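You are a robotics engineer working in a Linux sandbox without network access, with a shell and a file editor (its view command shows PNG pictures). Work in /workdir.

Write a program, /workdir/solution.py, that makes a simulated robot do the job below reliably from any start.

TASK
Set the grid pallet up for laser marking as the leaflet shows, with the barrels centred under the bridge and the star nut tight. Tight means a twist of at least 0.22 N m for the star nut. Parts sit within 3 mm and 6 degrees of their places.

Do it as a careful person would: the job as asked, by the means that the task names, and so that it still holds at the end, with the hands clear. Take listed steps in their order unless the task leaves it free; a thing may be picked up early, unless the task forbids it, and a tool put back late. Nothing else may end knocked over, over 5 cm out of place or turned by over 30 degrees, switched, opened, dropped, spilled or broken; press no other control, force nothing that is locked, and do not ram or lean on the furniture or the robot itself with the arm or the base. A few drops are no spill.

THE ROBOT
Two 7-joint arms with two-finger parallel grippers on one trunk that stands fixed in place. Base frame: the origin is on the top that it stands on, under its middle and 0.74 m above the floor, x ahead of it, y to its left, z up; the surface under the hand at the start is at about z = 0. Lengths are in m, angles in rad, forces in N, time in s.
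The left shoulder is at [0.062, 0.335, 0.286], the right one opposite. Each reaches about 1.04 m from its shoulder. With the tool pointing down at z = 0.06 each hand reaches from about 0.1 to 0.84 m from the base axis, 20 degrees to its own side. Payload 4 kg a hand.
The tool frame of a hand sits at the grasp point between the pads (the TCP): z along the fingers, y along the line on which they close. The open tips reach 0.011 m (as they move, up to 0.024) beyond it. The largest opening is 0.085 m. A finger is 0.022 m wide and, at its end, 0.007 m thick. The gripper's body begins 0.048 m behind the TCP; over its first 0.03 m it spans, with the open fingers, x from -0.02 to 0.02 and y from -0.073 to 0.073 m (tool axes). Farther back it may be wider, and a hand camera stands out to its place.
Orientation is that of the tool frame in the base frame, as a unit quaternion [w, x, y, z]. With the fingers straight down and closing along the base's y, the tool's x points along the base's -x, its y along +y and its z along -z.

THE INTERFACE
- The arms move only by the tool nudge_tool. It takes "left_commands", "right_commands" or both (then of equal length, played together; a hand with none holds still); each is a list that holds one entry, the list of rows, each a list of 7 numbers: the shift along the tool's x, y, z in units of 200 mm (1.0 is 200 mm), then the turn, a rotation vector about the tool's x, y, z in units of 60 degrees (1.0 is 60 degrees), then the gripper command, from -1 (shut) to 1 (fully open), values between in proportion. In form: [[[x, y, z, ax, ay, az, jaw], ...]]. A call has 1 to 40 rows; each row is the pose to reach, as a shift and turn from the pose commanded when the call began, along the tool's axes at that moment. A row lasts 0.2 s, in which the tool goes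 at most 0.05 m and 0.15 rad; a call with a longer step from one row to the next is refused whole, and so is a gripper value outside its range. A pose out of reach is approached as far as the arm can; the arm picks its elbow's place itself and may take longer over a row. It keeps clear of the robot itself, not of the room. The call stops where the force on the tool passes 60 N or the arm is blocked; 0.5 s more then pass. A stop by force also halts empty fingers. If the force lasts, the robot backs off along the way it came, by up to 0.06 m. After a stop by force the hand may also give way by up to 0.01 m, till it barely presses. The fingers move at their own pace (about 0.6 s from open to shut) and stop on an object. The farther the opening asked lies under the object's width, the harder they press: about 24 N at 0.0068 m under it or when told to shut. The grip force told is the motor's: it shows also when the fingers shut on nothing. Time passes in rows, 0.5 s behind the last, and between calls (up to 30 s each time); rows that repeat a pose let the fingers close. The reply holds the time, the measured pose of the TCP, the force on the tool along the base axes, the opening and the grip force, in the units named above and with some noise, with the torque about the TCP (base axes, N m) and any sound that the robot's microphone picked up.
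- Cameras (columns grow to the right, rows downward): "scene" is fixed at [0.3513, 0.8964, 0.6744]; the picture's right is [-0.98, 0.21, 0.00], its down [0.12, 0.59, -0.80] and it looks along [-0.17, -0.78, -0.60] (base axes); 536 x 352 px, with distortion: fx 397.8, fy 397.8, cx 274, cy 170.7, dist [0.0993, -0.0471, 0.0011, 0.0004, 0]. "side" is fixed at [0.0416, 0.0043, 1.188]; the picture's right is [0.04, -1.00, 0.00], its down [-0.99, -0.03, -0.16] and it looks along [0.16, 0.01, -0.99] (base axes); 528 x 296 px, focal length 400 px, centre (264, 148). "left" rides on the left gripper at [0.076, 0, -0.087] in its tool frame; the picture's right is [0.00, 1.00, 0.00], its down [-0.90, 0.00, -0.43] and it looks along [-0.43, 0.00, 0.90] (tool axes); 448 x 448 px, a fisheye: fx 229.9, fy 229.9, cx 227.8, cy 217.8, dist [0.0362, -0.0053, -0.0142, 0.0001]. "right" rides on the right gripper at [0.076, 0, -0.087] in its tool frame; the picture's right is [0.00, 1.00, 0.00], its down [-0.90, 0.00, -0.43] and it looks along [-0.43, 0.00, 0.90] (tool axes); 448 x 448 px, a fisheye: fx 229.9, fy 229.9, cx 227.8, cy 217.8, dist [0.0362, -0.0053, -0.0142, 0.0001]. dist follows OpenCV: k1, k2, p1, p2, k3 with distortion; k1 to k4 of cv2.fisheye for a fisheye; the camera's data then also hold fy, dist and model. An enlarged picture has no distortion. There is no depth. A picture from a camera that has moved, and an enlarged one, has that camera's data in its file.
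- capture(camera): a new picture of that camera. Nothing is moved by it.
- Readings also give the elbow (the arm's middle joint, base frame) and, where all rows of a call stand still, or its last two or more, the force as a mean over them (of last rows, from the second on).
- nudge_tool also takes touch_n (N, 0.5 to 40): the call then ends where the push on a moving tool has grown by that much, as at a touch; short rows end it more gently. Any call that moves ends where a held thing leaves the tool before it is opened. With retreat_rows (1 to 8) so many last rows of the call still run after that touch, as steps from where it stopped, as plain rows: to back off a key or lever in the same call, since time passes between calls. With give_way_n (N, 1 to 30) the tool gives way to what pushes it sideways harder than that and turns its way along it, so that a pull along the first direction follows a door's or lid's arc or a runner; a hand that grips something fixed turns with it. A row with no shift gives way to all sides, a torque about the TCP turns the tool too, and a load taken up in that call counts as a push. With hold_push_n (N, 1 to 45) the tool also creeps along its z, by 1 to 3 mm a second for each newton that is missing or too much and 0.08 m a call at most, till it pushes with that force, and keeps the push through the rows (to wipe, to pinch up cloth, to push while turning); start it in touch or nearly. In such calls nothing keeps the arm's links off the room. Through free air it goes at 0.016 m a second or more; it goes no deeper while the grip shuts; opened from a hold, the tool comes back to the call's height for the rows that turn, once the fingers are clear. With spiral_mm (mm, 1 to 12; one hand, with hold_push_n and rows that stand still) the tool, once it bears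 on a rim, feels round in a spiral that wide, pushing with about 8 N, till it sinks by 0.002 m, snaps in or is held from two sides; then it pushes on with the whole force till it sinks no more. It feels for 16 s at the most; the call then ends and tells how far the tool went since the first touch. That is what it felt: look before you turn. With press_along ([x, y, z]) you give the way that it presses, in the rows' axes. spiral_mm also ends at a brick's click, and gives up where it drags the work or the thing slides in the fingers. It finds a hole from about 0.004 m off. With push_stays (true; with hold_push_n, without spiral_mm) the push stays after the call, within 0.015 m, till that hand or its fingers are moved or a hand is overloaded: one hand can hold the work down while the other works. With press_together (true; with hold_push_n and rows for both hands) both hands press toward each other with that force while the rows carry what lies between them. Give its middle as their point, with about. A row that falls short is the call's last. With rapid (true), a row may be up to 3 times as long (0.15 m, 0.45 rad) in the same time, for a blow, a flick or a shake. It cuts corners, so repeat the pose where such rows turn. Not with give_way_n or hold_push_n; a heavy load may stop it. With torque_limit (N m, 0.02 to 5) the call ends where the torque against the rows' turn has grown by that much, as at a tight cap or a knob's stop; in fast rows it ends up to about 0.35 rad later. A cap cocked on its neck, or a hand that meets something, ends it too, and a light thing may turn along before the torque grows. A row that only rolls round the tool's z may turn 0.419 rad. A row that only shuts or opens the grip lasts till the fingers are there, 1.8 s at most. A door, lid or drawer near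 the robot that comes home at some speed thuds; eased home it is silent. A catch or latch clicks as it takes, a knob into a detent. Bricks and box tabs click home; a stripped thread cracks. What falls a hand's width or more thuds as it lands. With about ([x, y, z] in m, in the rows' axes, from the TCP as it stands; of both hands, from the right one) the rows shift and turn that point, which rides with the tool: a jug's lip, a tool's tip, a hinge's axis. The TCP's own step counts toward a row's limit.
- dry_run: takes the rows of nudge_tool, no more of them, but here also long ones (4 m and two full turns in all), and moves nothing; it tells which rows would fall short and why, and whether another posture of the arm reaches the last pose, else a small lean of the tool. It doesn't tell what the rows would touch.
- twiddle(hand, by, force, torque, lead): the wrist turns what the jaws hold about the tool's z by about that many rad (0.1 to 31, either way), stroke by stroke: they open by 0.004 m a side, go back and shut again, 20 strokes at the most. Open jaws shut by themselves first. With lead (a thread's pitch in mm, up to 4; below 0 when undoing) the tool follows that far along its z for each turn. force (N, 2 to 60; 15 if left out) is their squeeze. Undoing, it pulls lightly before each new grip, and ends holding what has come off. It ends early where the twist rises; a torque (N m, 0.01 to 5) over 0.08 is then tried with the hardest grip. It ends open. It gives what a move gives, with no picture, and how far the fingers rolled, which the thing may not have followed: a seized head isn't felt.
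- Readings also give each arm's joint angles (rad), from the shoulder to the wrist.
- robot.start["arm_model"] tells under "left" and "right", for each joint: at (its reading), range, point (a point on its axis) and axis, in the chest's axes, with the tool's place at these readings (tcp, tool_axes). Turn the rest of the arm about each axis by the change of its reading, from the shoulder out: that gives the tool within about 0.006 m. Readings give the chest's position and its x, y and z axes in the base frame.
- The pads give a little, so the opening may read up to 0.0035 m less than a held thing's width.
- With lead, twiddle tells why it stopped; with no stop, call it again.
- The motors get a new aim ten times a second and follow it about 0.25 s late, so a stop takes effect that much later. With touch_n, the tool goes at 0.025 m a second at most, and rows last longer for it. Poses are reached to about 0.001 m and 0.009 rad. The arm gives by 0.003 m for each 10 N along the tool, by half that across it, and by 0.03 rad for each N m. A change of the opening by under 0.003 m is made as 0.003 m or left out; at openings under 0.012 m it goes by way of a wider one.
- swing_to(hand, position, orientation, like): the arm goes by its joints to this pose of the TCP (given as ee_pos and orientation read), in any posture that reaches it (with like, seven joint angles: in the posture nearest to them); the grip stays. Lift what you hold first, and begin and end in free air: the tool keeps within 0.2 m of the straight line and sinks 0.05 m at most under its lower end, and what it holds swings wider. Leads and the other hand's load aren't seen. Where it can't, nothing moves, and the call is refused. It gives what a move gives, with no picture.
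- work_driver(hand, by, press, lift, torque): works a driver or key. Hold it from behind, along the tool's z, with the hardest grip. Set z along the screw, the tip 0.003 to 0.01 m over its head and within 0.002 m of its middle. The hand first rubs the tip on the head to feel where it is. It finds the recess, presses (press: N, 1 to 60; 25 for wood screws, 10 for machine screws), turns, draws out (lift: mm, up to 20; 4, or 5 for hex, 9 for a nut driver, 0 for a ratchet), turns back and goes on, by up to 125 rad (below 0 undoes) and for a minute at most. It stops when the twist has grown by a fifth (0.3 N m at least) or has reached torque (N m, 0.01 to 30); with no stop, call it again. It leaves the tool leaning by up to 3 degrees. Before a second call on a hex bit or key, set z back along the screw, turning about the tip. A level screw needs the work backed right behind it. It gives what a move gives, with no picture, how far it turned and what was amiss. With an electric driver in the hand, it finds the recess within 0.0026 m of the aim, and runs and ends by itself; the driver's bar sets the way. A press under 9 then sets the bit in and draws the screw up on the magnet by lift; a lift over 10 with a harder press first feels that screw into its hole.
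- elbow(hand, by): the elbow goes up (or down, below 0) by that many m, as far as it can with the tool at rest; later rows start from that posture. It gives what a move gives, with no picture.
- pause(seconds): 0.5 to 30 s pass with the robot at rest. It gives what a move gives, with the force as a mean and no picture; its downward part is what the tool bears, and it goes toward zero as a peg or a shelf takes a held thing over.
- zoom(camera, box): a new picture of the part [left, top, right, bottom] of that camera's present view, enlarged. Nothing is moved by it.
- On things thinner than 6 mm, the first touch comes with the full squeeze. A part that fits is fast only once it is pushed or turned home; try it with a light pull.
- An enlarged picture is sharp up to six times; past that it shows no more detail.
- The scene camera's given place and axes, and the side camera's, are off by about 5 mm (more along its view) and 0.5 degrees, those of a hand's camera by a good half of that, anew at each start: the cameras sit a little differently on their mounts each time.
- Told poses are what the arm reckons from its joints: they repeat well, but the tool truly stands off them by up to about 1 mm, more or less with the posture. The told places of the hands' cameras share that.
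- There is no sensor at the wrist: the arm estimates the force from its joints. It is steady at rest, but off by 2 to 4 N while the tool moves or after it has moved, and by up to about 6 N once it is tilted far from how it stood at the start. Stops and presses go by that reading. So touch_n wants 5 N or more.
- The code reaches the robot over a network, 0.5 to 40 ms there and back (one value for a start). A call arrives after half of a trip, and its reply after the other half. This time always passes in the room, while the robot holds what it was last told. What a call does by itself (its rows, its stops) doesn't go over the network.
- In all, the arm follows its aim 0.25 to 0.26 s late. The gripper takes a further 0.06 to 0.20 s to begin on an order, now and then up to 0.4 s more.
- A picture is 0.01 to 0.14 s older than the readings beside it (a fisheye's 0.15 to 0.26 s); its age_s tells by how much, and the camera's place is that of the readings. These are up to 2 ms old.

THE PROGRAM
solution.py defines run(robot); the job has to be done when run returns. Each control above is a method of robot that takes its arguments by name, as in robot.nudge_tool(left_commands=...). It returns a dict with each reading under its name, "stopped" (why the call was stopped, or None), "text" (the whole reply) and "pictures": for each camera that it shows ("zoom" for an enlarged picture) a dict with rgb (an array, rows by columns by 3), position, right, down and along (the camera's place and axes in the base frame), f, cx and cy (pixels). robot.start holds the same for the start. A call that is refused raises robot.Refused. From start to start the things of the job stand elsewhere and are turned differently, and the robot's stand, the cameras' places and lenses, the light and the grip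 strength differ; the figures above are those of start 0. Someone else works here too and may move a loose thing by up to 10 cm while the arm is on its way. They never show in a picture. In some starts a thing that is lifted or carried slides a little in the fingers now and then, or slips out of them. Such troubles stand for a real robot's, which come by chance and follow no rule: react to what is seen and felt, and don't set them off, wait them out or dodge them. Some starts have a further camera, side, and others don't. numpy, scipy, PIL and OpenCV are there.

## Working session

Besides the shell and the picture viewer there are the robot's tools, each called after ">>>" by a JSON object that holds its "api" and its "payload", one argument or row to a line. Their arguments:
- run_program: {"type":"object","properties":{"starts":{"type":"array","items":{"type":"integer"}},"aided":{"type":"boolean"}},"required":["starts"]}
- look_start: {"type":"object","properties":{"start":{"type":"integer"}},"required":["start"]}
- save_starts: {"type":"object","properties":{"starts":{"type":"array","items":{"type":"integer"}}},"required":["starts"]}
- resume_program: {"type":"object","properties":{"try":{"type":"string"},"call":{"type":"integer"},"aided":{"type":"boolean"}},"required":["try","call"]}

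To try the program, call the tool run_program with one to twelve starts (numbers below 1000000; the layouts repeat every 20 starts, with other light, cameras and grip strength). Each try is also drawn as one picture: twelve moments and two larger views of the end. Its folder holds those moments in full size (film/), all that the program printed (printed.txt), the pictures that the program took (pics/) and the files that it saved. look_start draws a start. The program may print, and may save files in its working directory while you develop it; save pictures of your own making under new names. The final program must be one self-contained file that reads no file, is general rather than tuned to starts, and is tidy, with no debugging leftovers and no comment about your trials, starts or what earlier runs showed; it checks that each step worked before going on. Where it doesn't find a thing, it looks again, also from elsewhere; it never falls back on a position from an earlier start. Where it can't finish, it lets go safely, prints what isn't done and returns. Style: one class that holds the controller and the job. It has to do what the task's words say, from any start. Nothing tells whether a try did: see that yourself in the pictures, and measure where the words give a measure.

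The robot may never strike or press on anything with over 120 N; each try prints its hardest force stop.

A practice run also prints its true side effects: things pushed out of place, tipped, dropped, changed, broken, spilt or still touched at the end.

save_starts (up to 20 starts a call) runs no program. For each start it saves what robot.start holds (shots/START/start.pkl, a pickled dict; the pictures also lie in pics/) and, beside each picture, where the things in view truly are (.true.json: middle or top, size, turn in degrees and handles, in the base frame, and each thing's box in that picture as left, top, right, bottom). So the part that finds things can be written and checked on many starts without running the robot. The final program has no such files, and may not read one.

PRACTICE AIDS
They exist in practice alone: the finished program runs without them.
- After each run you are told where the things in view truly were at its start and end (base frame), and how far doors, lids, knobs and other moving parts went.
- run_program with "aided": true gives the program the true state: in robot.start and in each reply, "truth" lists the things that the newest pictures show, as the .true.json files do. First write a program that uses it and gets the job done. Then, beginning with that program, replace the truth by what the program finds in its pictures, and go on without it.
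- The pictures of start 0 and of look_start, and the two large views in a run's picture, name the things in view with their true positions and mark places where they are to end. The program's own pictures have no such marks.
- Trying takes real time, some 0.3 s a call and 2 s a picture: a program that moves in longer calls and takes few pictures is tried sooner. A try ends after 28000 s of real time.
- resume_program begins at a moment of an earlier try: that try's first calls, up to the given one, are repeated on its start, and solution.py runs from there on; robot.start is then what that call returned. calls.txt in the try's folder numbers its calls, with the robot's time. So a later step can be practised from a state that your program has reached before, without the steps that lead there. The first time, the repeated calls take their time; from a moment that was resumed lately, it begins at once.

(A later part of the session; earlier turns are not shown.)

```bash
cd /workdir && ls && awk 'length>110' src/*.py; wc -l src/*.py; cat build.sh; cat x_hem.py
```

```text
build.sh
cal.py
cals.pkl
cands.pkl
cands2.pkl
cd1.py
cd2.py
chk.py
dbg.py
dd.py
dev1.py
ed.py
er.py
er2.py
er3.py
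er4.py
er5.py
fa.py
fv.py
gs.py
kin.py
ld.py
lf.py
lf2.py
lg.sh
lib0.py
m.png
m1.png
m_scene.png
m_side.png
mont.py
nt.py
o1.txt
o2.txt
og.py
og2.py
og3.py
ortho.py
pics
rf.py
runs
shots
sk.py
sk2.py
sk3.py
sk4.py
sk5.py
sk6.py
sk7.py
sk8.py
sk9.py
sm.py
solution.py
src
src_v1
src_v10
src_v2
src_v3
src_v4
src_v5
src_v6
src_v7
src_v8
src_v9
start0
sv.py
sv2.py
t0.py
t1.py
t2.py
tp.py
tp2.py
tp3.py
tp4.py
tp5.py
tp6.py
tp7.py
ud.py
up.py
vc.py
vs.py
vt.py
vt1.py
vt2.py
vt3.py
vt4.py
vt5.py
vt6.py
vt7.py
vt8.py
x_along.py
x_drag.py
x_drop.py
x_hem.py
x_move.py
x_post.py
x_slip.py
x_survey.py
x_tag.py
x_tag2.py
  124 src/a_head.py
  154 src/b_parts.py
  352 src/c_vision.py
  936 src/d_job.py
 1566 total
#!/bin/bash
cd /workdir; cat src/a_head.py src/b_parts.py src/c_vision.py src/d_job.py > solution.py
[ "$1" = final ] || cat dbg.py $1 >> solution.py
python3 -c "import ast;ast.parse(open('solution.py').read())"; wc -l solution.py

def run(robot):
    j=PalletJob(_R(robot)); _J[0]=j
    rng=np.random.default_rng(int(robot.start['pictures']['left']['rgb'].sum()))
    done=set(); w0=PalletJob.work_on; n0=PalletJob.next_move
    def work_on(s,step):
        k=step.kind
        if k in (VEE,NEST,TAG,BRIDGE) and id(step) not in done and [t for t in s.things if t.kind is k]:
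            done.add(id(step)); thing=[t for t in s.things if t.kind is k][0]
            for side in rng.permutation([1,-1]):
                y=rng.uniform(-.06,.06)
                goal=s.pallet['left']@shift(side*(.092+k.half[1]+.018),y)@turn('z',np.pi/2)@k.rests[0]
                if box_distance(apply(goal,skin(k,100)[0]+k.middle),packed(s.keep_out+s.tall+s.on_bench(thing))).min()<.008: continue
                def nm(s,t,st): 
                    p=s.plan(t,{h:[goal] for h in HANDS},{h:s.obstacles(h,but=t) for h in HANDS},k.jaws[:1]); return p if p.cost<15 else None
                if nm(s,thing,step) is None: continue
                PalletJob.next_move=nm; plan=s.take(thing,step); PalletJob.next_move=n0
                if plan is None: break
                h=plan.hand
                if not s.set_down(h,plan.goal):
                    s.recover(h,plan.goal); break
                # slide it against the pallet while it is still held, opening at the last moment
                s.set_jaws(h,thing.width+.002); T=s.tool(h); s.held=None
                s.slide(h,shift(z=.04)@T); s.opening[h]=0.0
                P=hand_pose((*apply(goal,k.middle)[:2]+np.array([side*(k.half[1]+.018),0]),tip_reach(0)+.001),np.pi/2*(1 if abs(s.posture(h,hand_pose(T[:3,3],np.pi/2))[5])<abs(s.posture(h,hand_pose(T[:3,3],-np.pi/2))[5]) else -1))
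                if s.cost(h,P,0,(0,),s.obstacles(h,thing))[0]<8:
                    s.travel(h,shift(z=.04)@P); s.lower(h,P[2,3],.003,8); s.slide(h,shift(-side*.045)@s.tool(h),.003,touch_n=10)
                    s.slide(h,shift(side*.005,0,.05)@s.tool(h)); thing.pose=shift(-side*.017)@thing.pose
                _log('INJECT',k.name,'side',side); s.lose(thing); break
            return
        return w0(s,step)
    PalletJob.work_on=work_on
    try: j.run()
    except Exception:
        import traceback; traceback.print_exc(file=_sys.stdout)
    _dump()
```

```bash
cd /workdir && cat src/d_job.py
```

```text
# ----------------------------------------------------------------------------------------- job

CRUISE = 0.16                   # height of the TCP on its way over the bench
OPEN = 0.085
STEEP_LEANS = [0.6, -0.6, 0.79, -0.79, 0.97, -0.97]         # of the hand, for a quarter turn of a part
LEANS = [0.0, 0.12, -0.12, 0.25, -0.25, 0.4, -0.4, 0.7, -0.7, 0.87, -0.87, *STEEP_LEANS]
LOOKOUTS = [(0.0, 0.36), (-0.6, 0.42), (-1.15, 0.3), (1.1, 0.3)]            # outward bearing and radius
LOOK_YAWS = (0.0, 1.2, -1.2)    # how the cameras are turned there in the first and in further rounds
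GRID_VIEWS = [(-1.9, 0.22), (-1.2, 0.115), (1.9, 0.115), (1.2, 0.22),       # yaw and height
              (0.6, 0.16), (-0.6, 0.16), (-1.6, 0.16), (1.6, 0.16)]
SHIFTS = [(0, 0), (0, 0.002), (0, 0.006), (0.007, 0.001), (-0.007, 0.001)]  # of a grip: aside and up
KNUCKLES = [(x, 0, -0.045, 0.016) for x in (-0.006, 0.006)]                 # balls between the fingers
AWKWARD, HOPELESS = 8.0, 30.0   # the cost of a move that may well fail, and of one not worth trying
WIDELY = 0.016                  # how far from its place a part is sought that may have been moved
BENCH = (0.33, 0.55)            # how far from its middle things may lie
TWIST = 0.33                    # N m on the star nut, half as much again as the job asks


def hover(pose):
    """Where the hand stands to look at what it takes or has left at this pose."""
    return shift(z=0.035) @ pose @ shift(z=-0.04)


def lifted(pose, height):
    return shift(z=max(height - pose[2, 3], 0.0)) @ pose


def close_to(a, b, distance, angle):
    step = step_between(a, b)
    return np.linalg.norm(step[:3]) < distance and np.linalg.norm(step[3:]) < angle


def paced(way, pace):
    """Poses along a way, at most `pace` apart, and closer together at both ends."""
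    steps = np.array([step_between(a, b) for a, b in zip(way, way[1:])])
    rows = np.r_[0, np.cumsum(np.maximum(np.linalg.norm(steps[:, :3], axis=1) / pace,
                                         np.linalg.norm(steps[:, 3:], axis=1) / 0.125) + 1e-6)]
    count = int(rows[-1]) + 3
    speed = np.minimum(np.minimum(np.arange(count), np.arange(count)[::-1]) + 1, 3)
    places = np.interp(np.cumsum(speed) / speed.sum() * rows[-1], rows, np.arange(len(way)))
    legs = np.minimum(places.astype(int), len(steps) - 1)
    return [way[leg] @ twist(steps[leg] * (place - leg)) for leg, place in zip(legs, places)]


def lean_of(pose):
    return np.arctan2(-pose[2, 0], -pose[2, 2])


def upright_for(grip, goals):
    """The goals, without repeats, at which a hand that holds a part so has its fingers down."""
    poses = goals @ grip
    usable = np.flatnonzero((poses[:, 2, 2] < -0.55) & (np.abs(poses[:, 2, 1]) < 0.05))
    return goals[usable[np.unique(poses[usable, :3, :3].round(2).reshape(-1, 9), True, axis=0)[1]]]


def shallow(kind, grip, width):
    """How much deeper the finger tips have to go lest they ride up over the thin tag."""
    return max(apply(grip, (0, 0, tip_reach(width)))[2] + 0.002, 0.0) if kind is TAG else 0.0


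def middle_of(thing):
    return apply(thing.pose, thing.kind.middle)


def top_of(thing):
    return apply(thing.pose, thing.kind.corners)[:, 2].max()


def around(kind, pose):
    """Points that frame a part at this pose."""
    return apply(pose, (kind.corners - kind.middle) * 1.2 + kind.middle)


class PalletJob:
    """Drives the two arms and sets the pallet up."""

    def __init__(self, robot):
        self.robot = robot
        self.readings = dict(robot.start)
        model = robot.start["arm_model"]
        axes = [*model["left"]["point"][1::2], model["left"]["tcp"]]
        self.links = np.linalg.norm(np.diff(axes, axis=0), axis=1)
        self.shoulder = {hand: np.add([*model[hand]["point"][0][:2], 0],
                                      robot.start["chest position"]) for hand in HANDS}
        self.opening = {hand: OPEN for hand in HANDS}
        # boxes of the stand and the arms' bases, later also of the leaflet and the wall
        self.tall = [rod((0, 0, 0), (0, 0, 0.05), 0.05), rod((0, 0, 0.09), (-0.16, 0, 0.73), 0.025),
                     (shift(-0.012, 0, 0.085), (0.088, 0.03, 0.01), 0.0)]
        self.tall += [rod(point * (1, 1, 0), point, 0.052) for point in self.shoulder.values()]
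        self.sight = {}             # the TCP in the axes of each hand's camera
        self.correction = {hand: np.eye(4) for hand in HANDS}     # of the told camera pose
        self.gain = {hand: np.ones(3) for hand in HANDS}          # white balance
        self.first_views = {hand: self.picture(hand, dict(robot.start["pictures"][hand]))
                            for hand in HANDS}
        self.centre = None          # of the bench
        self.pallet = {}            # its pose, as each hand finds it
        self.by_tint = None         # its holes, from the bluest ring to the reddest
        self.low = []               # boxes of the pallet, its stud, the rack and the tray
        self.keep_out = [rod(point * (1, 1, 0), point, 0.064)      # where no loose part can lie
                         for point in self.shoulder.values()]
        self.things = []
        self.held = None
        self.doubts = []            # places that were searched closely, with the kind sought
        self.tried = []             # tool poses not to be chosen again, with a distance and an angle
        self.headroom = 0.0         # the height that clears a missing part if it still stands on end
        self.shaken = False         # whether what lies on the pallet needs another look

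    # ------------------------------------------------------------------------------------ arms

    def call(self, control, **arguments):
        """Works a control of the arms; gives why it was stopped or refused, or else an empty text."""
        try:
            self.readings.update(getattr(self.robot, control)(**arguments))
        except self.robot.Refused:
            return "refused"
        return self.readings["stopped"] or ""

    def tool(self, hand):
        pose = shift(*self.readings[hand + "_ee_pos"])
        pose[:3, :3] = Rotation.from_quat(np.roll(self.readings[hand + "_orientation"], -1)).as_matrix()
        return pose

    def wrist(self, pose):
        return pose[:3, 3] - self.links[2] * pose[:3, 2]

    def posture(self, hand, pose):
        """Bearing, lift, bend and the three wrist angles that give this pose with the elbow up."""
        upper, fore, _ = self.links
        reach = self.wrist(pose) - self.shoulder[hand]
        bend = np.arccos(np.clip((reach @ reach - upper ** 2 - fore ** 2) / (2 * upper * fore), -1, 1))
        bearing = np.arctan2(reach[1], reach[0])
        lift = (np.arctan2(np.hypot(*reach[:2]), reach[2])
                - np.arctan2(fore * np.sin(bend), upper + fore * np.cos(bend)))
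        rest = turn("y", -lift - bend) @ turn("z", -bearing) @ pose @ turn("z", np.pi)
        return np.array([bearing, lift, bend, np.arctan2(rest[1, 2], rest[0, 2]),
                         np.arccos(rest[2, 2]), np.arctan2(rest[2, 1], -rest[2, 0])])

    def joint_room(self, hand, pose):
        """How far the joint nearest to the end of its range is from it."""
        _, _, bend, roll, pitch, spin = self.posture(hand, pose)
        return min(2.5 - bend, bend - 0.3, 2.0 - pitch, pitch - 0.15, 2.9 - abs(roll), 2.9 - abs(spin))

    def elbow(self, hand, pose):
        bearing, lift = self.posture(hand, pose)[:2]
        return self.shoulder[hand] + apply(turn("z", bearing) @ turn("y", lift), (0, 0, self.links[0]))

    def arm_rods(self, hand, pose):
        elbow, wrist = self.elbow(hand, pose), self.wrist(pose)
        return [rod(self.shoulder[hand], elbow, 0.055), rod(elbow, wrist, 0.055),
                rod(wrist, pose[:3, 3], 0.1)]

    def on_bench(self, but=None):
        """Boxes of all that lies on the bench."""
        return self.low + [box for thing in self.things if thing is not but and thing is not self.held
                           for box in boxes_of(thing.kind, thing.pose)]

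    def obstacles(self, hand, but=None):
        """What this hand must keep clear of while the other one is parked."""
        parked = self.arm_rods(OTHER[hand], self.lookout(OTHER[hand], -1))
        return packed(self.tall + parked + self.on_bench(but))

    def balls(self, hand):
        """Balls in the tool frame that fill the hand and the part in it."""
        if not self.held:
            return hand_balls(self.opening[hand])
        kind = self.held.kind
        grid = itertools.product(*[np.linspace(-half, half, int(half / 0.008) + 2) for half in kind.half])
        load = apply(np.linalg.inv(self.held.grip), kind.middle + np.array(list(grid)))
        return np.vstack([hand_balls(self.held.width), np.c_[load, np.zeros(len(load))]])

    def gaps(self, hand, poses, balls, obstacles):
        """Room left between each obstacle, the bench last, and the hand and forearm at these poses."""
        centres = []
        for pose in poses:
            centres += [apply(pose, balls[:, :3]),
                        np.linspace(self.wrist(pose), self.elbow(hand, pose), 4)]
        centres = np.vstack(centres)
        radii = np.tile(np.r_[balls[:, 3], np.full(4, 0.05)], len(poses))
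        room = box_distance(centres, obstacles) - 1.3 * radii[:, None]
        return np.r_[room.min(axis=0), (centres[:, 2] - 1.5 * radii)[radii > 0.01].min()]

    def lookout(self, hand, index):
        """A pose high over the bench; the last of them is the hand's parking place."""
        bearing, radius = LOOKOUTS[index]
        bearing *= SIDE[hand]
        x, y = self.shoulder[hand][:2] + radius * np.array([np.cos(bearing), np.sin(bearing)])
        return hand_pose((x, y, 0.3), bearing)

    def swing(self, hand, pose):
        """Goes to a pose by the joints, which brings the elbow up; tells whether there was a way."""
        bearing, lift, bend, roll, pitch, spin = self.posture(hand, pose)
        side = SIDE[hand]
        return not self.call(
            "swing_to", hand=hand, position=pose[:3, 3].tolist(),
            orientation=np.roll(Rotation.from_matrix(pose[:3, :3]).as_quat(), 1).tolist(),
            like=[-side * bearing, lift, 0.0, bend, side * roll, pitch, side * spin])

    def follow(self, hand, poses, **options):
        """Plays poses as rows; tells whether they ran to their end."""
        for first in range(0, len(poses), 40):
            tool, batch = self.tool(hand), poses[first:first + 40]
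            rows = [[*(step_between(tool, pose) / np.repeat([0.2, np.pi / 3], 3)).tolist(),
                     2 * self.opening[hand] / OPEN - 1] for pose in batch]
            stopped = self.call("nudge_tool", **{hand + "_commands": [rows]}, **options)
            if stopped or not close_to(self.tool(hand), batch[-1], 0.006, 0.05):
                return False
        return True

    def slide(self, hand, goal, pace=0.02, **options):
        """Goes straight to a pose, by `pace` a row."""
        start = self.tool(hand)
        step = step_between(start, goal)
        count = int(max(np.linalg.norm(step[:3]) / pace, np.linalg.norm(step[3:]) / 0.1)) + 1
        return self.follow(hand, start @ twist(np.linspace(0, step, count + 1)[1:]), **options)

    def settle(self, hand, goal, within=0.0003):
        """Goes to a pose nearby and works off what the sticking joints miss it by."""
        self.slide(hand, goal, 0.01)
        for tries in range(12):
            tool = self.tool(hand)
            miss = step_between(tool, goal)
            if max(apart(tool, goal), 0.06 * np.linalg.norm(miss[3:])) < within * (1 + tries / 12):
                break
            self.follow(hand, [tool @ twist(0.6 * miss)])

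    def lower(self, hand, height, pace, force):
        """Goes straight down to a height, or until it meets this force; gives the way left."""
        tool = self.tool(hand)
        self.slide(hand, shift(z=height - tool[2, 3]) @ tool, pace, touch_n=force)
        return self.tool(hand)[2, 3] - height

    def set_jaws(self, hand, width):
        self.opening[hand] = min(width, OPEN)
        self.follow(hand, [self.tool(hand)] * 2)

    def arc(self, hand, start, goal, inward):
        """Poses round the shoulder from one pose to another, bowed inward."""
        def polar(pose):
            x, y, _ = self.wrist(pose) - self.shoulder[hand]
            bearing = np.arctan2(y, x)
            return bearing, np.hypot(x, y), heading(turn("z", -bearing) @ pose), lean_of(pose)

        ends, poses = np.array([polar(start), polar(goal)]), []
        for share in np.linspace(0, 1, 25)[1:-1]:
            bearing, radius, yaw, lean = ends[0] + share * (ends[1] - ends[0])
            radius = max(radius - min(2 * np.sin(np.pi * share), 1.0) * inward, min(radius, 0.27))
            wrist = self.shoulder[hand] + (radius * np.cos(bearing), radius * np.sin(bearing), 0)
            pose = hand_pose(wrist, bearing + yaw, lean) @ shift(z=self.links[2])
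            poses.append(shift(z=-pose[2, 3]) @ pose)
        return [start, *poses, goal]

    def raised(self, hand, way, least):
        """The way at such heights that the hand and its load pass over all that lies on the bench."""
        balls, heights = self.balls(hand), []
        bench = packed(self.on_bench() + [(shift(z=-1), (2, 2, 1.02), 0.0)])
        for pose in way:
            pose = lifted(pose, least)
            while (box_distance(apply(pose, balls[:, :3]), bench).min(axis=1) - balls[:, 3]).min() < 0.018:
                pose = shift(z=0.005) @ pose
            heights.append(pose[2, 3])
        along = np.r_[0, np.cumsum([apart(a, b) for a, b in zip(way, way[1:])])]
        slopes = np.array(heights) - 0.6 * np.maximum(np.abs(along - along[:, None]) - 0.03, 0)
        return [lifted(pose, height) for pose, height in zip(way, slopes.max(axis=1))]

    def route(self, hand, goal, floors):
        """The way to a pose, no lower than one of these heights, that leaves room enough."""
        start, obstacles, best = self.tool(hand), self.obstacles(hand), (-np.inf, [])
        for least, inward in itertools.product(floors, (0, 0.06, 0.14, -0.08)):
            if best[0] > 0.01 or close_to(lifted(start, 1), lifted(goal, 1), 0.015, 0.2):
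                break
            way = self.raised(hand, self.arc(hand, start, goal, inward), least)
            room = min(self.gaps(hand, way[1:-1], self.balls(hand), obstacles).min(),
                       0.02 + min(self.joint_room(hand, pose) for pose in way) / 5)
            best = max(best, (room - 0.01 * least, way), key=lambda option: option[0])
        return [start, *best[1], goal]

    def travel(self, hand, goal):
        """Rises, goes round what is in the way and comes down to a pose; tells whether it got there.

        Where the arm falls short or its shoulder winds up, it backs off, unwinds at its parking
        place and tries a higher way, at last by its joints.
        """
        other, home = OTHER[hand], self.lookout(hand, -1)
< truncated lines 285-655 >
...re the turn comes easier
            spots = np.vstack([self.free_spots(hand, thing, thing.rest)[::2] for hand in HANDS])
            onward = np.array([self.plan(loose_part(kind, spot), nearer, obstacles, kind.jaws,
                                         STEEP_LEANS).cost for spot in spots])
            easy = dict.fromkeys(HANDS, spots[onward < onward.min() + 1])
            plan = self.plan(thing, easy, obstacles, kind.jaws)
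            options.append((plan.cost + onward.min() + 2, plan))
        options = [option for option in options if option[1].cost < HOPELESS]
        return min(options, key=lambda option: option[0], default=(0, None))[1]

    # -------------------------------------------------------------------------------- handling

    def holds(self, thing):
        """Whether the opening of the hand that took a part still tells of it."""
        least, most = thing.openings
        return least < self.readings[thing.hand + "_width"] < most

    def push_out(self, thing):
        """Pushes a hemmed-in part out along the mat with shut fingers; tells whether it was tried."""
        if thing.kind.rounding or abs(thing.pose[2, 0]) > 0.1 or bottom_of(thing.kind, thing.pose) > 0.003:
            return False
        cost, hand, pose, way = min(self.pushes(thing), key=lambda push: push[0], default=[np.inf] * 4)
        if cost > AWKWARD:
            return False
        self.opening[hand] = 0.0
        if self.travel(hand, shift(z=0.04) @ pose):
            if self.lower(hand, pose[2, 3], 0.003, 8) < 0.002:
                self.slide(hand, shift(*way) @ self.tool(hand), 0.005, touch_n=15)
                thing.pose = shift(*self.tool(hand)[:2, 3] - pose[:2, 3]) @ thing.pose
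            self.slide(hand, shift(z=0.04) @ self.tool(hand))
        return True

    def take(self, thing, step):
        """Goes to a part, measures it and grips it; gives the plan for it, or None."""
        kind, measured = thing.kind, None
        sure, thing.sure = thing.sure, False
        for _ in range(5):
            plan = self.next_move(thing, step)
            if sure and (plan is None or plan.cost > AWKWARD) and self.push_out(thing) or plan is None:
                self.lose(thing)
                return None
            hand, above = plan.hand, hover(plan.pick)
            if measured == hand and close_to(self.tool(hand), above, 0.02, 0.4):
                break
            self.opening[hand] = min(plan.width + 0.03, OPEN)
            if not self.travel(hand, above):
                self.tried.append((plan.pick, 0.04, 0.45))
                return None
            measured = hand
            if not self.measure(thing, [self.look(hand, around(kind, thing.pose))]) and not sure:
                self.lose(thing)
                return None
        self.opening[hand] = plan.opening
        self.tried += [(plan.pick @ turn("z", yaw), 0.004, 0.2) for yaw in (0, np.pi)]
        rise = np.clip(top_of(thing) - plan.pick[2, 3] + 0.034, 0.012, 0.06)
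        self.settle(hand, shift(z=rise) @ plan.pick, 0.0006)
        deeper = min(shallow(kind, plan.grip, plan.width), 0.004)
        if self.lower(hand, plan.pick[2, 3] - deeper, 0.003, 8) < 0.003 + deeper:
            self.set_jaws(hand, 0.0)
            thing.hand, thing.width = hand, plan.width
            thing.grip = plan.grip @ np.linalg.inv(plan.pick) @ self.tool(hand)
            thing.openings = plan.width - 0.005, plan.width + 0.003
            if not thing.flat:      # the pads may have caught it by its edges
                thing.openings = 0.68 * plan.width, plan.width + 0.009
            if (self.holds(thing) and (self.measure_grip(thing, lifted=False) or sure)
                    and close_to(thing.grip, plan.grip, 0.01, 0.3)):
                self.held = thing
                return plan
            self.set_jaws(hand, plan.opening)
        self.slide(hand, shift(z=0.04) @ self.tool(hand))
        self.lose(thing)
        return None

    def measure_grip(self, thing, lifted=True):
        """Tells whether a part is seen in the fingers, and notes how; lifted, it may slide and tilt."""
        tool, kind = self.tool(thing.hand), thing.kind
        expected = tool @ np.linalg.inv(thing.grip)
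        corners = around(kind, expected)
        pictures = [self.look(thing.hand, np.vstack([corners, corners - (0, 0, 0.008 * lifted)]))]
        pads = shift(*apply(tool, (0, 0, tip_reach(thing.width) - 0.006))) @ turn("z", heading(tool))
        span, trust = (0.003, 0.002, 0, 0, 0, 0), (0.003, 0.002, 0.0001, 0.002, 0.002, 0.005)
        if lifted:
            span, trust = (0.004, 0.001, 0.008, 0, 0.15, 0), (0.0005, 0.001, 0.003, 0.002, 0.015, 0.005)
        pose, share = lengthwise(pictures, kind, *fit(pictures, kind, expected, pads, span, trust))
        if share > 0.3:
            thing.grip = np.linalg.inv(pose) @ tool
        return share > 0.3

    def measure_goal(self, hand, goal):
        """Where a goal on the pallet is, by the holes that the camera sees round the held part."""
        pallet = self.pallet[hand]
        near = HOLES[np.hypot(*(apply(pallet, HOLES) - goal[:3, 3])[:, :2].T) < 0.07]
        picture = self.look(hand, apply(pallet, near))
        picture.blinds += boxes_of(self.held.kind, self.tool(hand) @ np.linalg.inv(self.held.grip))
        picture.blinds += [box for thing in self.things if thing.placed
                           for box in boxes_of(thing.kind, thing.pose)]
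        seen, share = fit([picture], PALLET, pallet, shift(*goal[:3, 3]), (0.002, 0.002, 0, 0, 0, 0),
                          (0.002, 0.002, 0.001, 0.003, 0.003, 0.01))
        return seen @ np.linalg.inv(pallet) @ goal if share > 0.3 else goal

    def set_down(self, hand, goal, step=None):
        """Carries the held part over a goal and lowers it by touch; tells whether it got there."""
        thing, rims = self.held, step.rims if step else []
        doubt = 0.0 if thing.flat else 0.012         # how much lower an edge of it may hang
        entry = doubt + max(rims, default=0.005)
        slack = doubt + (0.01 if thing.kind is NUT else min(rims, default=0.016) / 2)
        self.slide(hand, shift(z=0.02) @ self.tool(hand), 0.008)
        above = shift(z=entry + 0.02) @ goal @ thing.grip
        if not (self.holds(thing) and self.travel(hand, above)):
            if self.holds(thing):
                self.tried.append((goal @ thing.grip, 0.04, 0.45))
            return False
        for _ in range(3):
            if not self.holds(thing):
                break
            self.measure_grip(thing)
            seen = self.measure_goal(hand, goal) if step else goal
            seat = seen @ thing.grip
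            self.settle(hand, shift(z=entry + 0.006) @ seat, 0.0003 if step else 0.001)
            if not self.holds(thing):
                break
            over = self.lower(hand, seat[2, 3] - 0.008, 0.002, 6) - 0.008
            if over > slack and all(abs(over - rim) > 0.005 for rim in rims):
                over = self.lower(hand, seat[2, 3] - 0.008, 0.002, 14) - 0.008
            elif over > slack:
                tool = self.tool(hand)
                self.follow(hand, [tool] * 2, hold_push_n=10, spiral_mm=3,
                            press_along=(-tool[2, :3]).tolist())
                over = self.lower(hand, seat[2, 3] - 0.008, 0.002, 6) - 0.008
            if over < slack:
                vars(thing).update(vars(loose_part(thing.kind, seen)))
                return self.holds(thing)
            self.slide(hand, shift(z=entry + 0.02 - over) @ self.tool(hand), 0.005)
        return False

    def let_go(self, hand):
        """Opens the fingers as far as there is room and backs off to look."""
        tool, thing = self.tool(hand), self.held
        width = max(thing.width, self.readings[hand + "_width"] - 0.001)
        opening = self.cost(hand, tool, width, (0.012, 0.006), self.obstacles(hand))[1]
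        self.set_jaws(hand, opening or width + 0.006)
        self.held = None
        self.slide(hand, shift(z=0.035) @ tool, 0.01)
        self.opening[hand] = min(thing.width + 0.03, OPEN)
        self.slide(hand, hover(tool))

    def lay_aside(self, hand):
        """Sets the held part down on the mat, as low as the fingers allow; tells whether it got there."""
        thing, obstacles = self.held, self.obstacles(hand)
        spots = variants(thing.kind, self.free_spots(hand, thing, thing.rest))
        for height in (0.0, 0.004, 0.008, 0.014):
            _, goal = self.best_release(hand, thing.grip, thing.width, shift(z=height) @ spots, obstacles)
            if goal is not None:
                return self.set_down(hand, goal)
        return False

    def recover(self, hand, goal):
        """Looks for the part that has left the fingers: at its goal if that is near, else all round."""
        thing, tool = self.held, self.tool(hand)
        self.held, self.shaken = None, True
        self.slide(hand, lifted(tool, CRUISE))
        self.opening[hand] = OPEN
        vars(thing).update(vars(loose_part(thing.kind, goal)))
        point = middle_of(thing)
        if (thing.kind is NUT or apart(tool, goal @ thing.grip) > 0.04 or not self.examine(thing)
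                or np.linalg.norm(middle_of(thing) - point) > 0.002):
            self.lose(thing, tool[:3, 3])

    def tighten(self, hand):
        """Screws the held nut down until its twist rises to the torque asked, and lets go of it."""
        nut = self.held
        tight = any("torque" in self.call("twiddle", hand=hand, by=31, torque=TWIST, lead=1.25)
                    for _ in range(5))
        turned = self.tool(hand) @ np.linalg.inv(nut.grip)
        nut.pose = shift(*nut.pose[:3, 3]) @ turn("z", heading(turned))
        self.let_go(hand)
        pictures = self.look_about(middle_of(nut), CRUISE + 0.02, around(NUT, nut.pose))
        seen, share = refit(pictures, NUT, nut.pose, 0.003, 0.007)
        if not tight or share < 0.3 or seen[2, 3] - nut.pose[2, 3] > 0.003:
            raise RuntimeError("the star nut could not be screwed down tight")

    # ------------------------------------------------------------------------------- the steps

    def steps(self):
        """The leaflet's steps. rims are the heights over its place at which a part may catch."""
        blue, red = self.by_tint[:2], self.by_tint[-2:]
        vee, nest = (shift(*pair.mean(axis=0)) @ turn("z", np.arctan2(*(pair[1] - pair[0])[1::-1]))
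                     for pair in (red, blue))
        stud = apply(self.pallet["left"], red.mean(axis=0))
        self.low.append(rod(stud, (*stud[:2], STUD_TOP - 0.004), 0.004))
        steps = [(PIN, shift(*hole) @ shift(z=-SOCKET), [SOCKET]) for hole in (*red, *blue)]
        steps += [(VEE, vee, [STUD_TOP - TOP, 0.018]), (NEST, nest, [0.018]),
                  (TAG, nest @ shift(z=0.022), [0.005, 0.002])]
        steps += [(BARREL, vee @ shift(x, 0, 0.033) @ turn("z", np.pi / 2), []) for x in (0.03, -0.03)]
        steps += [(BRIDGE, vee @ shift(z=0.033), [STUD_TOP - TOP - 0.042]),
                  (NUT, vee @ shift(z=0.052), [STUD_TOP - TOP - 0.052])]
        return [SimpleNamespace(kind=kind, place=place, rims=rims, thing=None, tries=0, rounds=0)
                for kind, place, rims in steps]

    def sits(self, thing, step):
        """Whether a part lies well within what the job allows of its place."""
        place, middle = self.pallet[thing.seen_by] @ step.place, shift(*thing.kind.middle)
        miss = step_between(place @ middle, thing.pose @ middle)
        askew = abs(np.sin(heading(thing.pose) - heading(place)))
        return (not thing.turns and np.hypot(*miss[:2]) < 0.0023 and abs(miss[2]) < 0.004
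                and np.hypot(*thing.pose[2, :2]) < 0.05 and (askew < 0.07 or thing.kind.period < np.pi))

    def work_on(self, step):
        """Brings a step one move nearer to being done."""
        kind = step.kind
        loose = [thing for thing in self.things if thing.kind is kind and not thing.placed]
        if not loose:
            self.seek(kind, self.look_round(LOOK_YAWS[step.rounds % len(LOOK_YAWS)]), self.centre, BENCH)
            step.rounds += 1
            return
        thing = loose[0]
        if kind is not NUT and self.sits(thing, step):
            step.thing, thing.placed = thing, True
            return
        plan = self.take(thing, step)
        if plan is None:
            return
        hand, there = plan.hand, self.set_down(plan.hand, plan.goal, plan.step)
        if there and plan.step and kind is NUT:
            self.tighten(hand)
            step.thing = thing
        elif there or self.holds(thing) and self.lay_aside(hand):
            self.let_go(hand)
            if not (self.measure(thing, [self.look(hand, around(kind, thing.pose))], 0.004)
                    or self.examine(thing)):
                self.lose(thing)
        elif self.holds(thing):
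            raise RuntimeError(f"the {kind.name} cannot be set down")
        else:
            self.recover(hand, plan.goal)

    def review(self, steps):
        """Looks again at the parts that merely lie in their places, and reopens the steps of strays."""
        steps = [step for step in steps if step.thing and step.kind in (TAG, BARREL, BRIDGE)]
        self.shaken = False
        if not steps:
            return
        points = np.vstack([around(step.kind, step.thing.pose) for step in steps])
        pictures = self.look_about((points.min(axis=0) + points.max(axis=0)) / 2, CRUISE, points)
        for step in steps:
            thing = step.thing
            if not (self.measure(thing, pictures, WIDELY) and self.sits(thing, step)):
                if not (self.examine(thing) and self.sits(thing, step)):
                    step.thing, thing.placed = None, False
                    self.lose(thing)

    def run(self):
        steps = []
        try:
            self.find_bench()
            steps = self.steps()
            while not all(step.thing for step in steps):
                step = next(step for step in steps if not step.thing)
                step.tries += 1
                if step.tries > 14:
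                    raise RuntimeError(f"the {step.kind.name} could not be put in its place")
                self.work_on(step)
                if self.shaken or step is steps[-3] and step.thing:
                    self.review(steps)
        except (RuntimeError, ValueError, self.robot.Refused) as trouble:
            missing = [step.kind.name for step in steps if not step.thing]
            print(f"Not done: {trouble}. Still to be set up: {', '.join(missing) or 'everything'}.")
        self.withdraw()

    def withdraw(self):
        """Lets go of what is still held and takes the hands clear."""
        if self.held:
            hand = self.held.hand
            if self.holds(self.held) and not self.lay_aside(hand):
                self.lower(hand, 0.0, 0.005, 6)
            self.let_go(hand)
        for hand in HANDS:
            self.park(hand)


def run(robot):
    PalletJob(robot).run()
```

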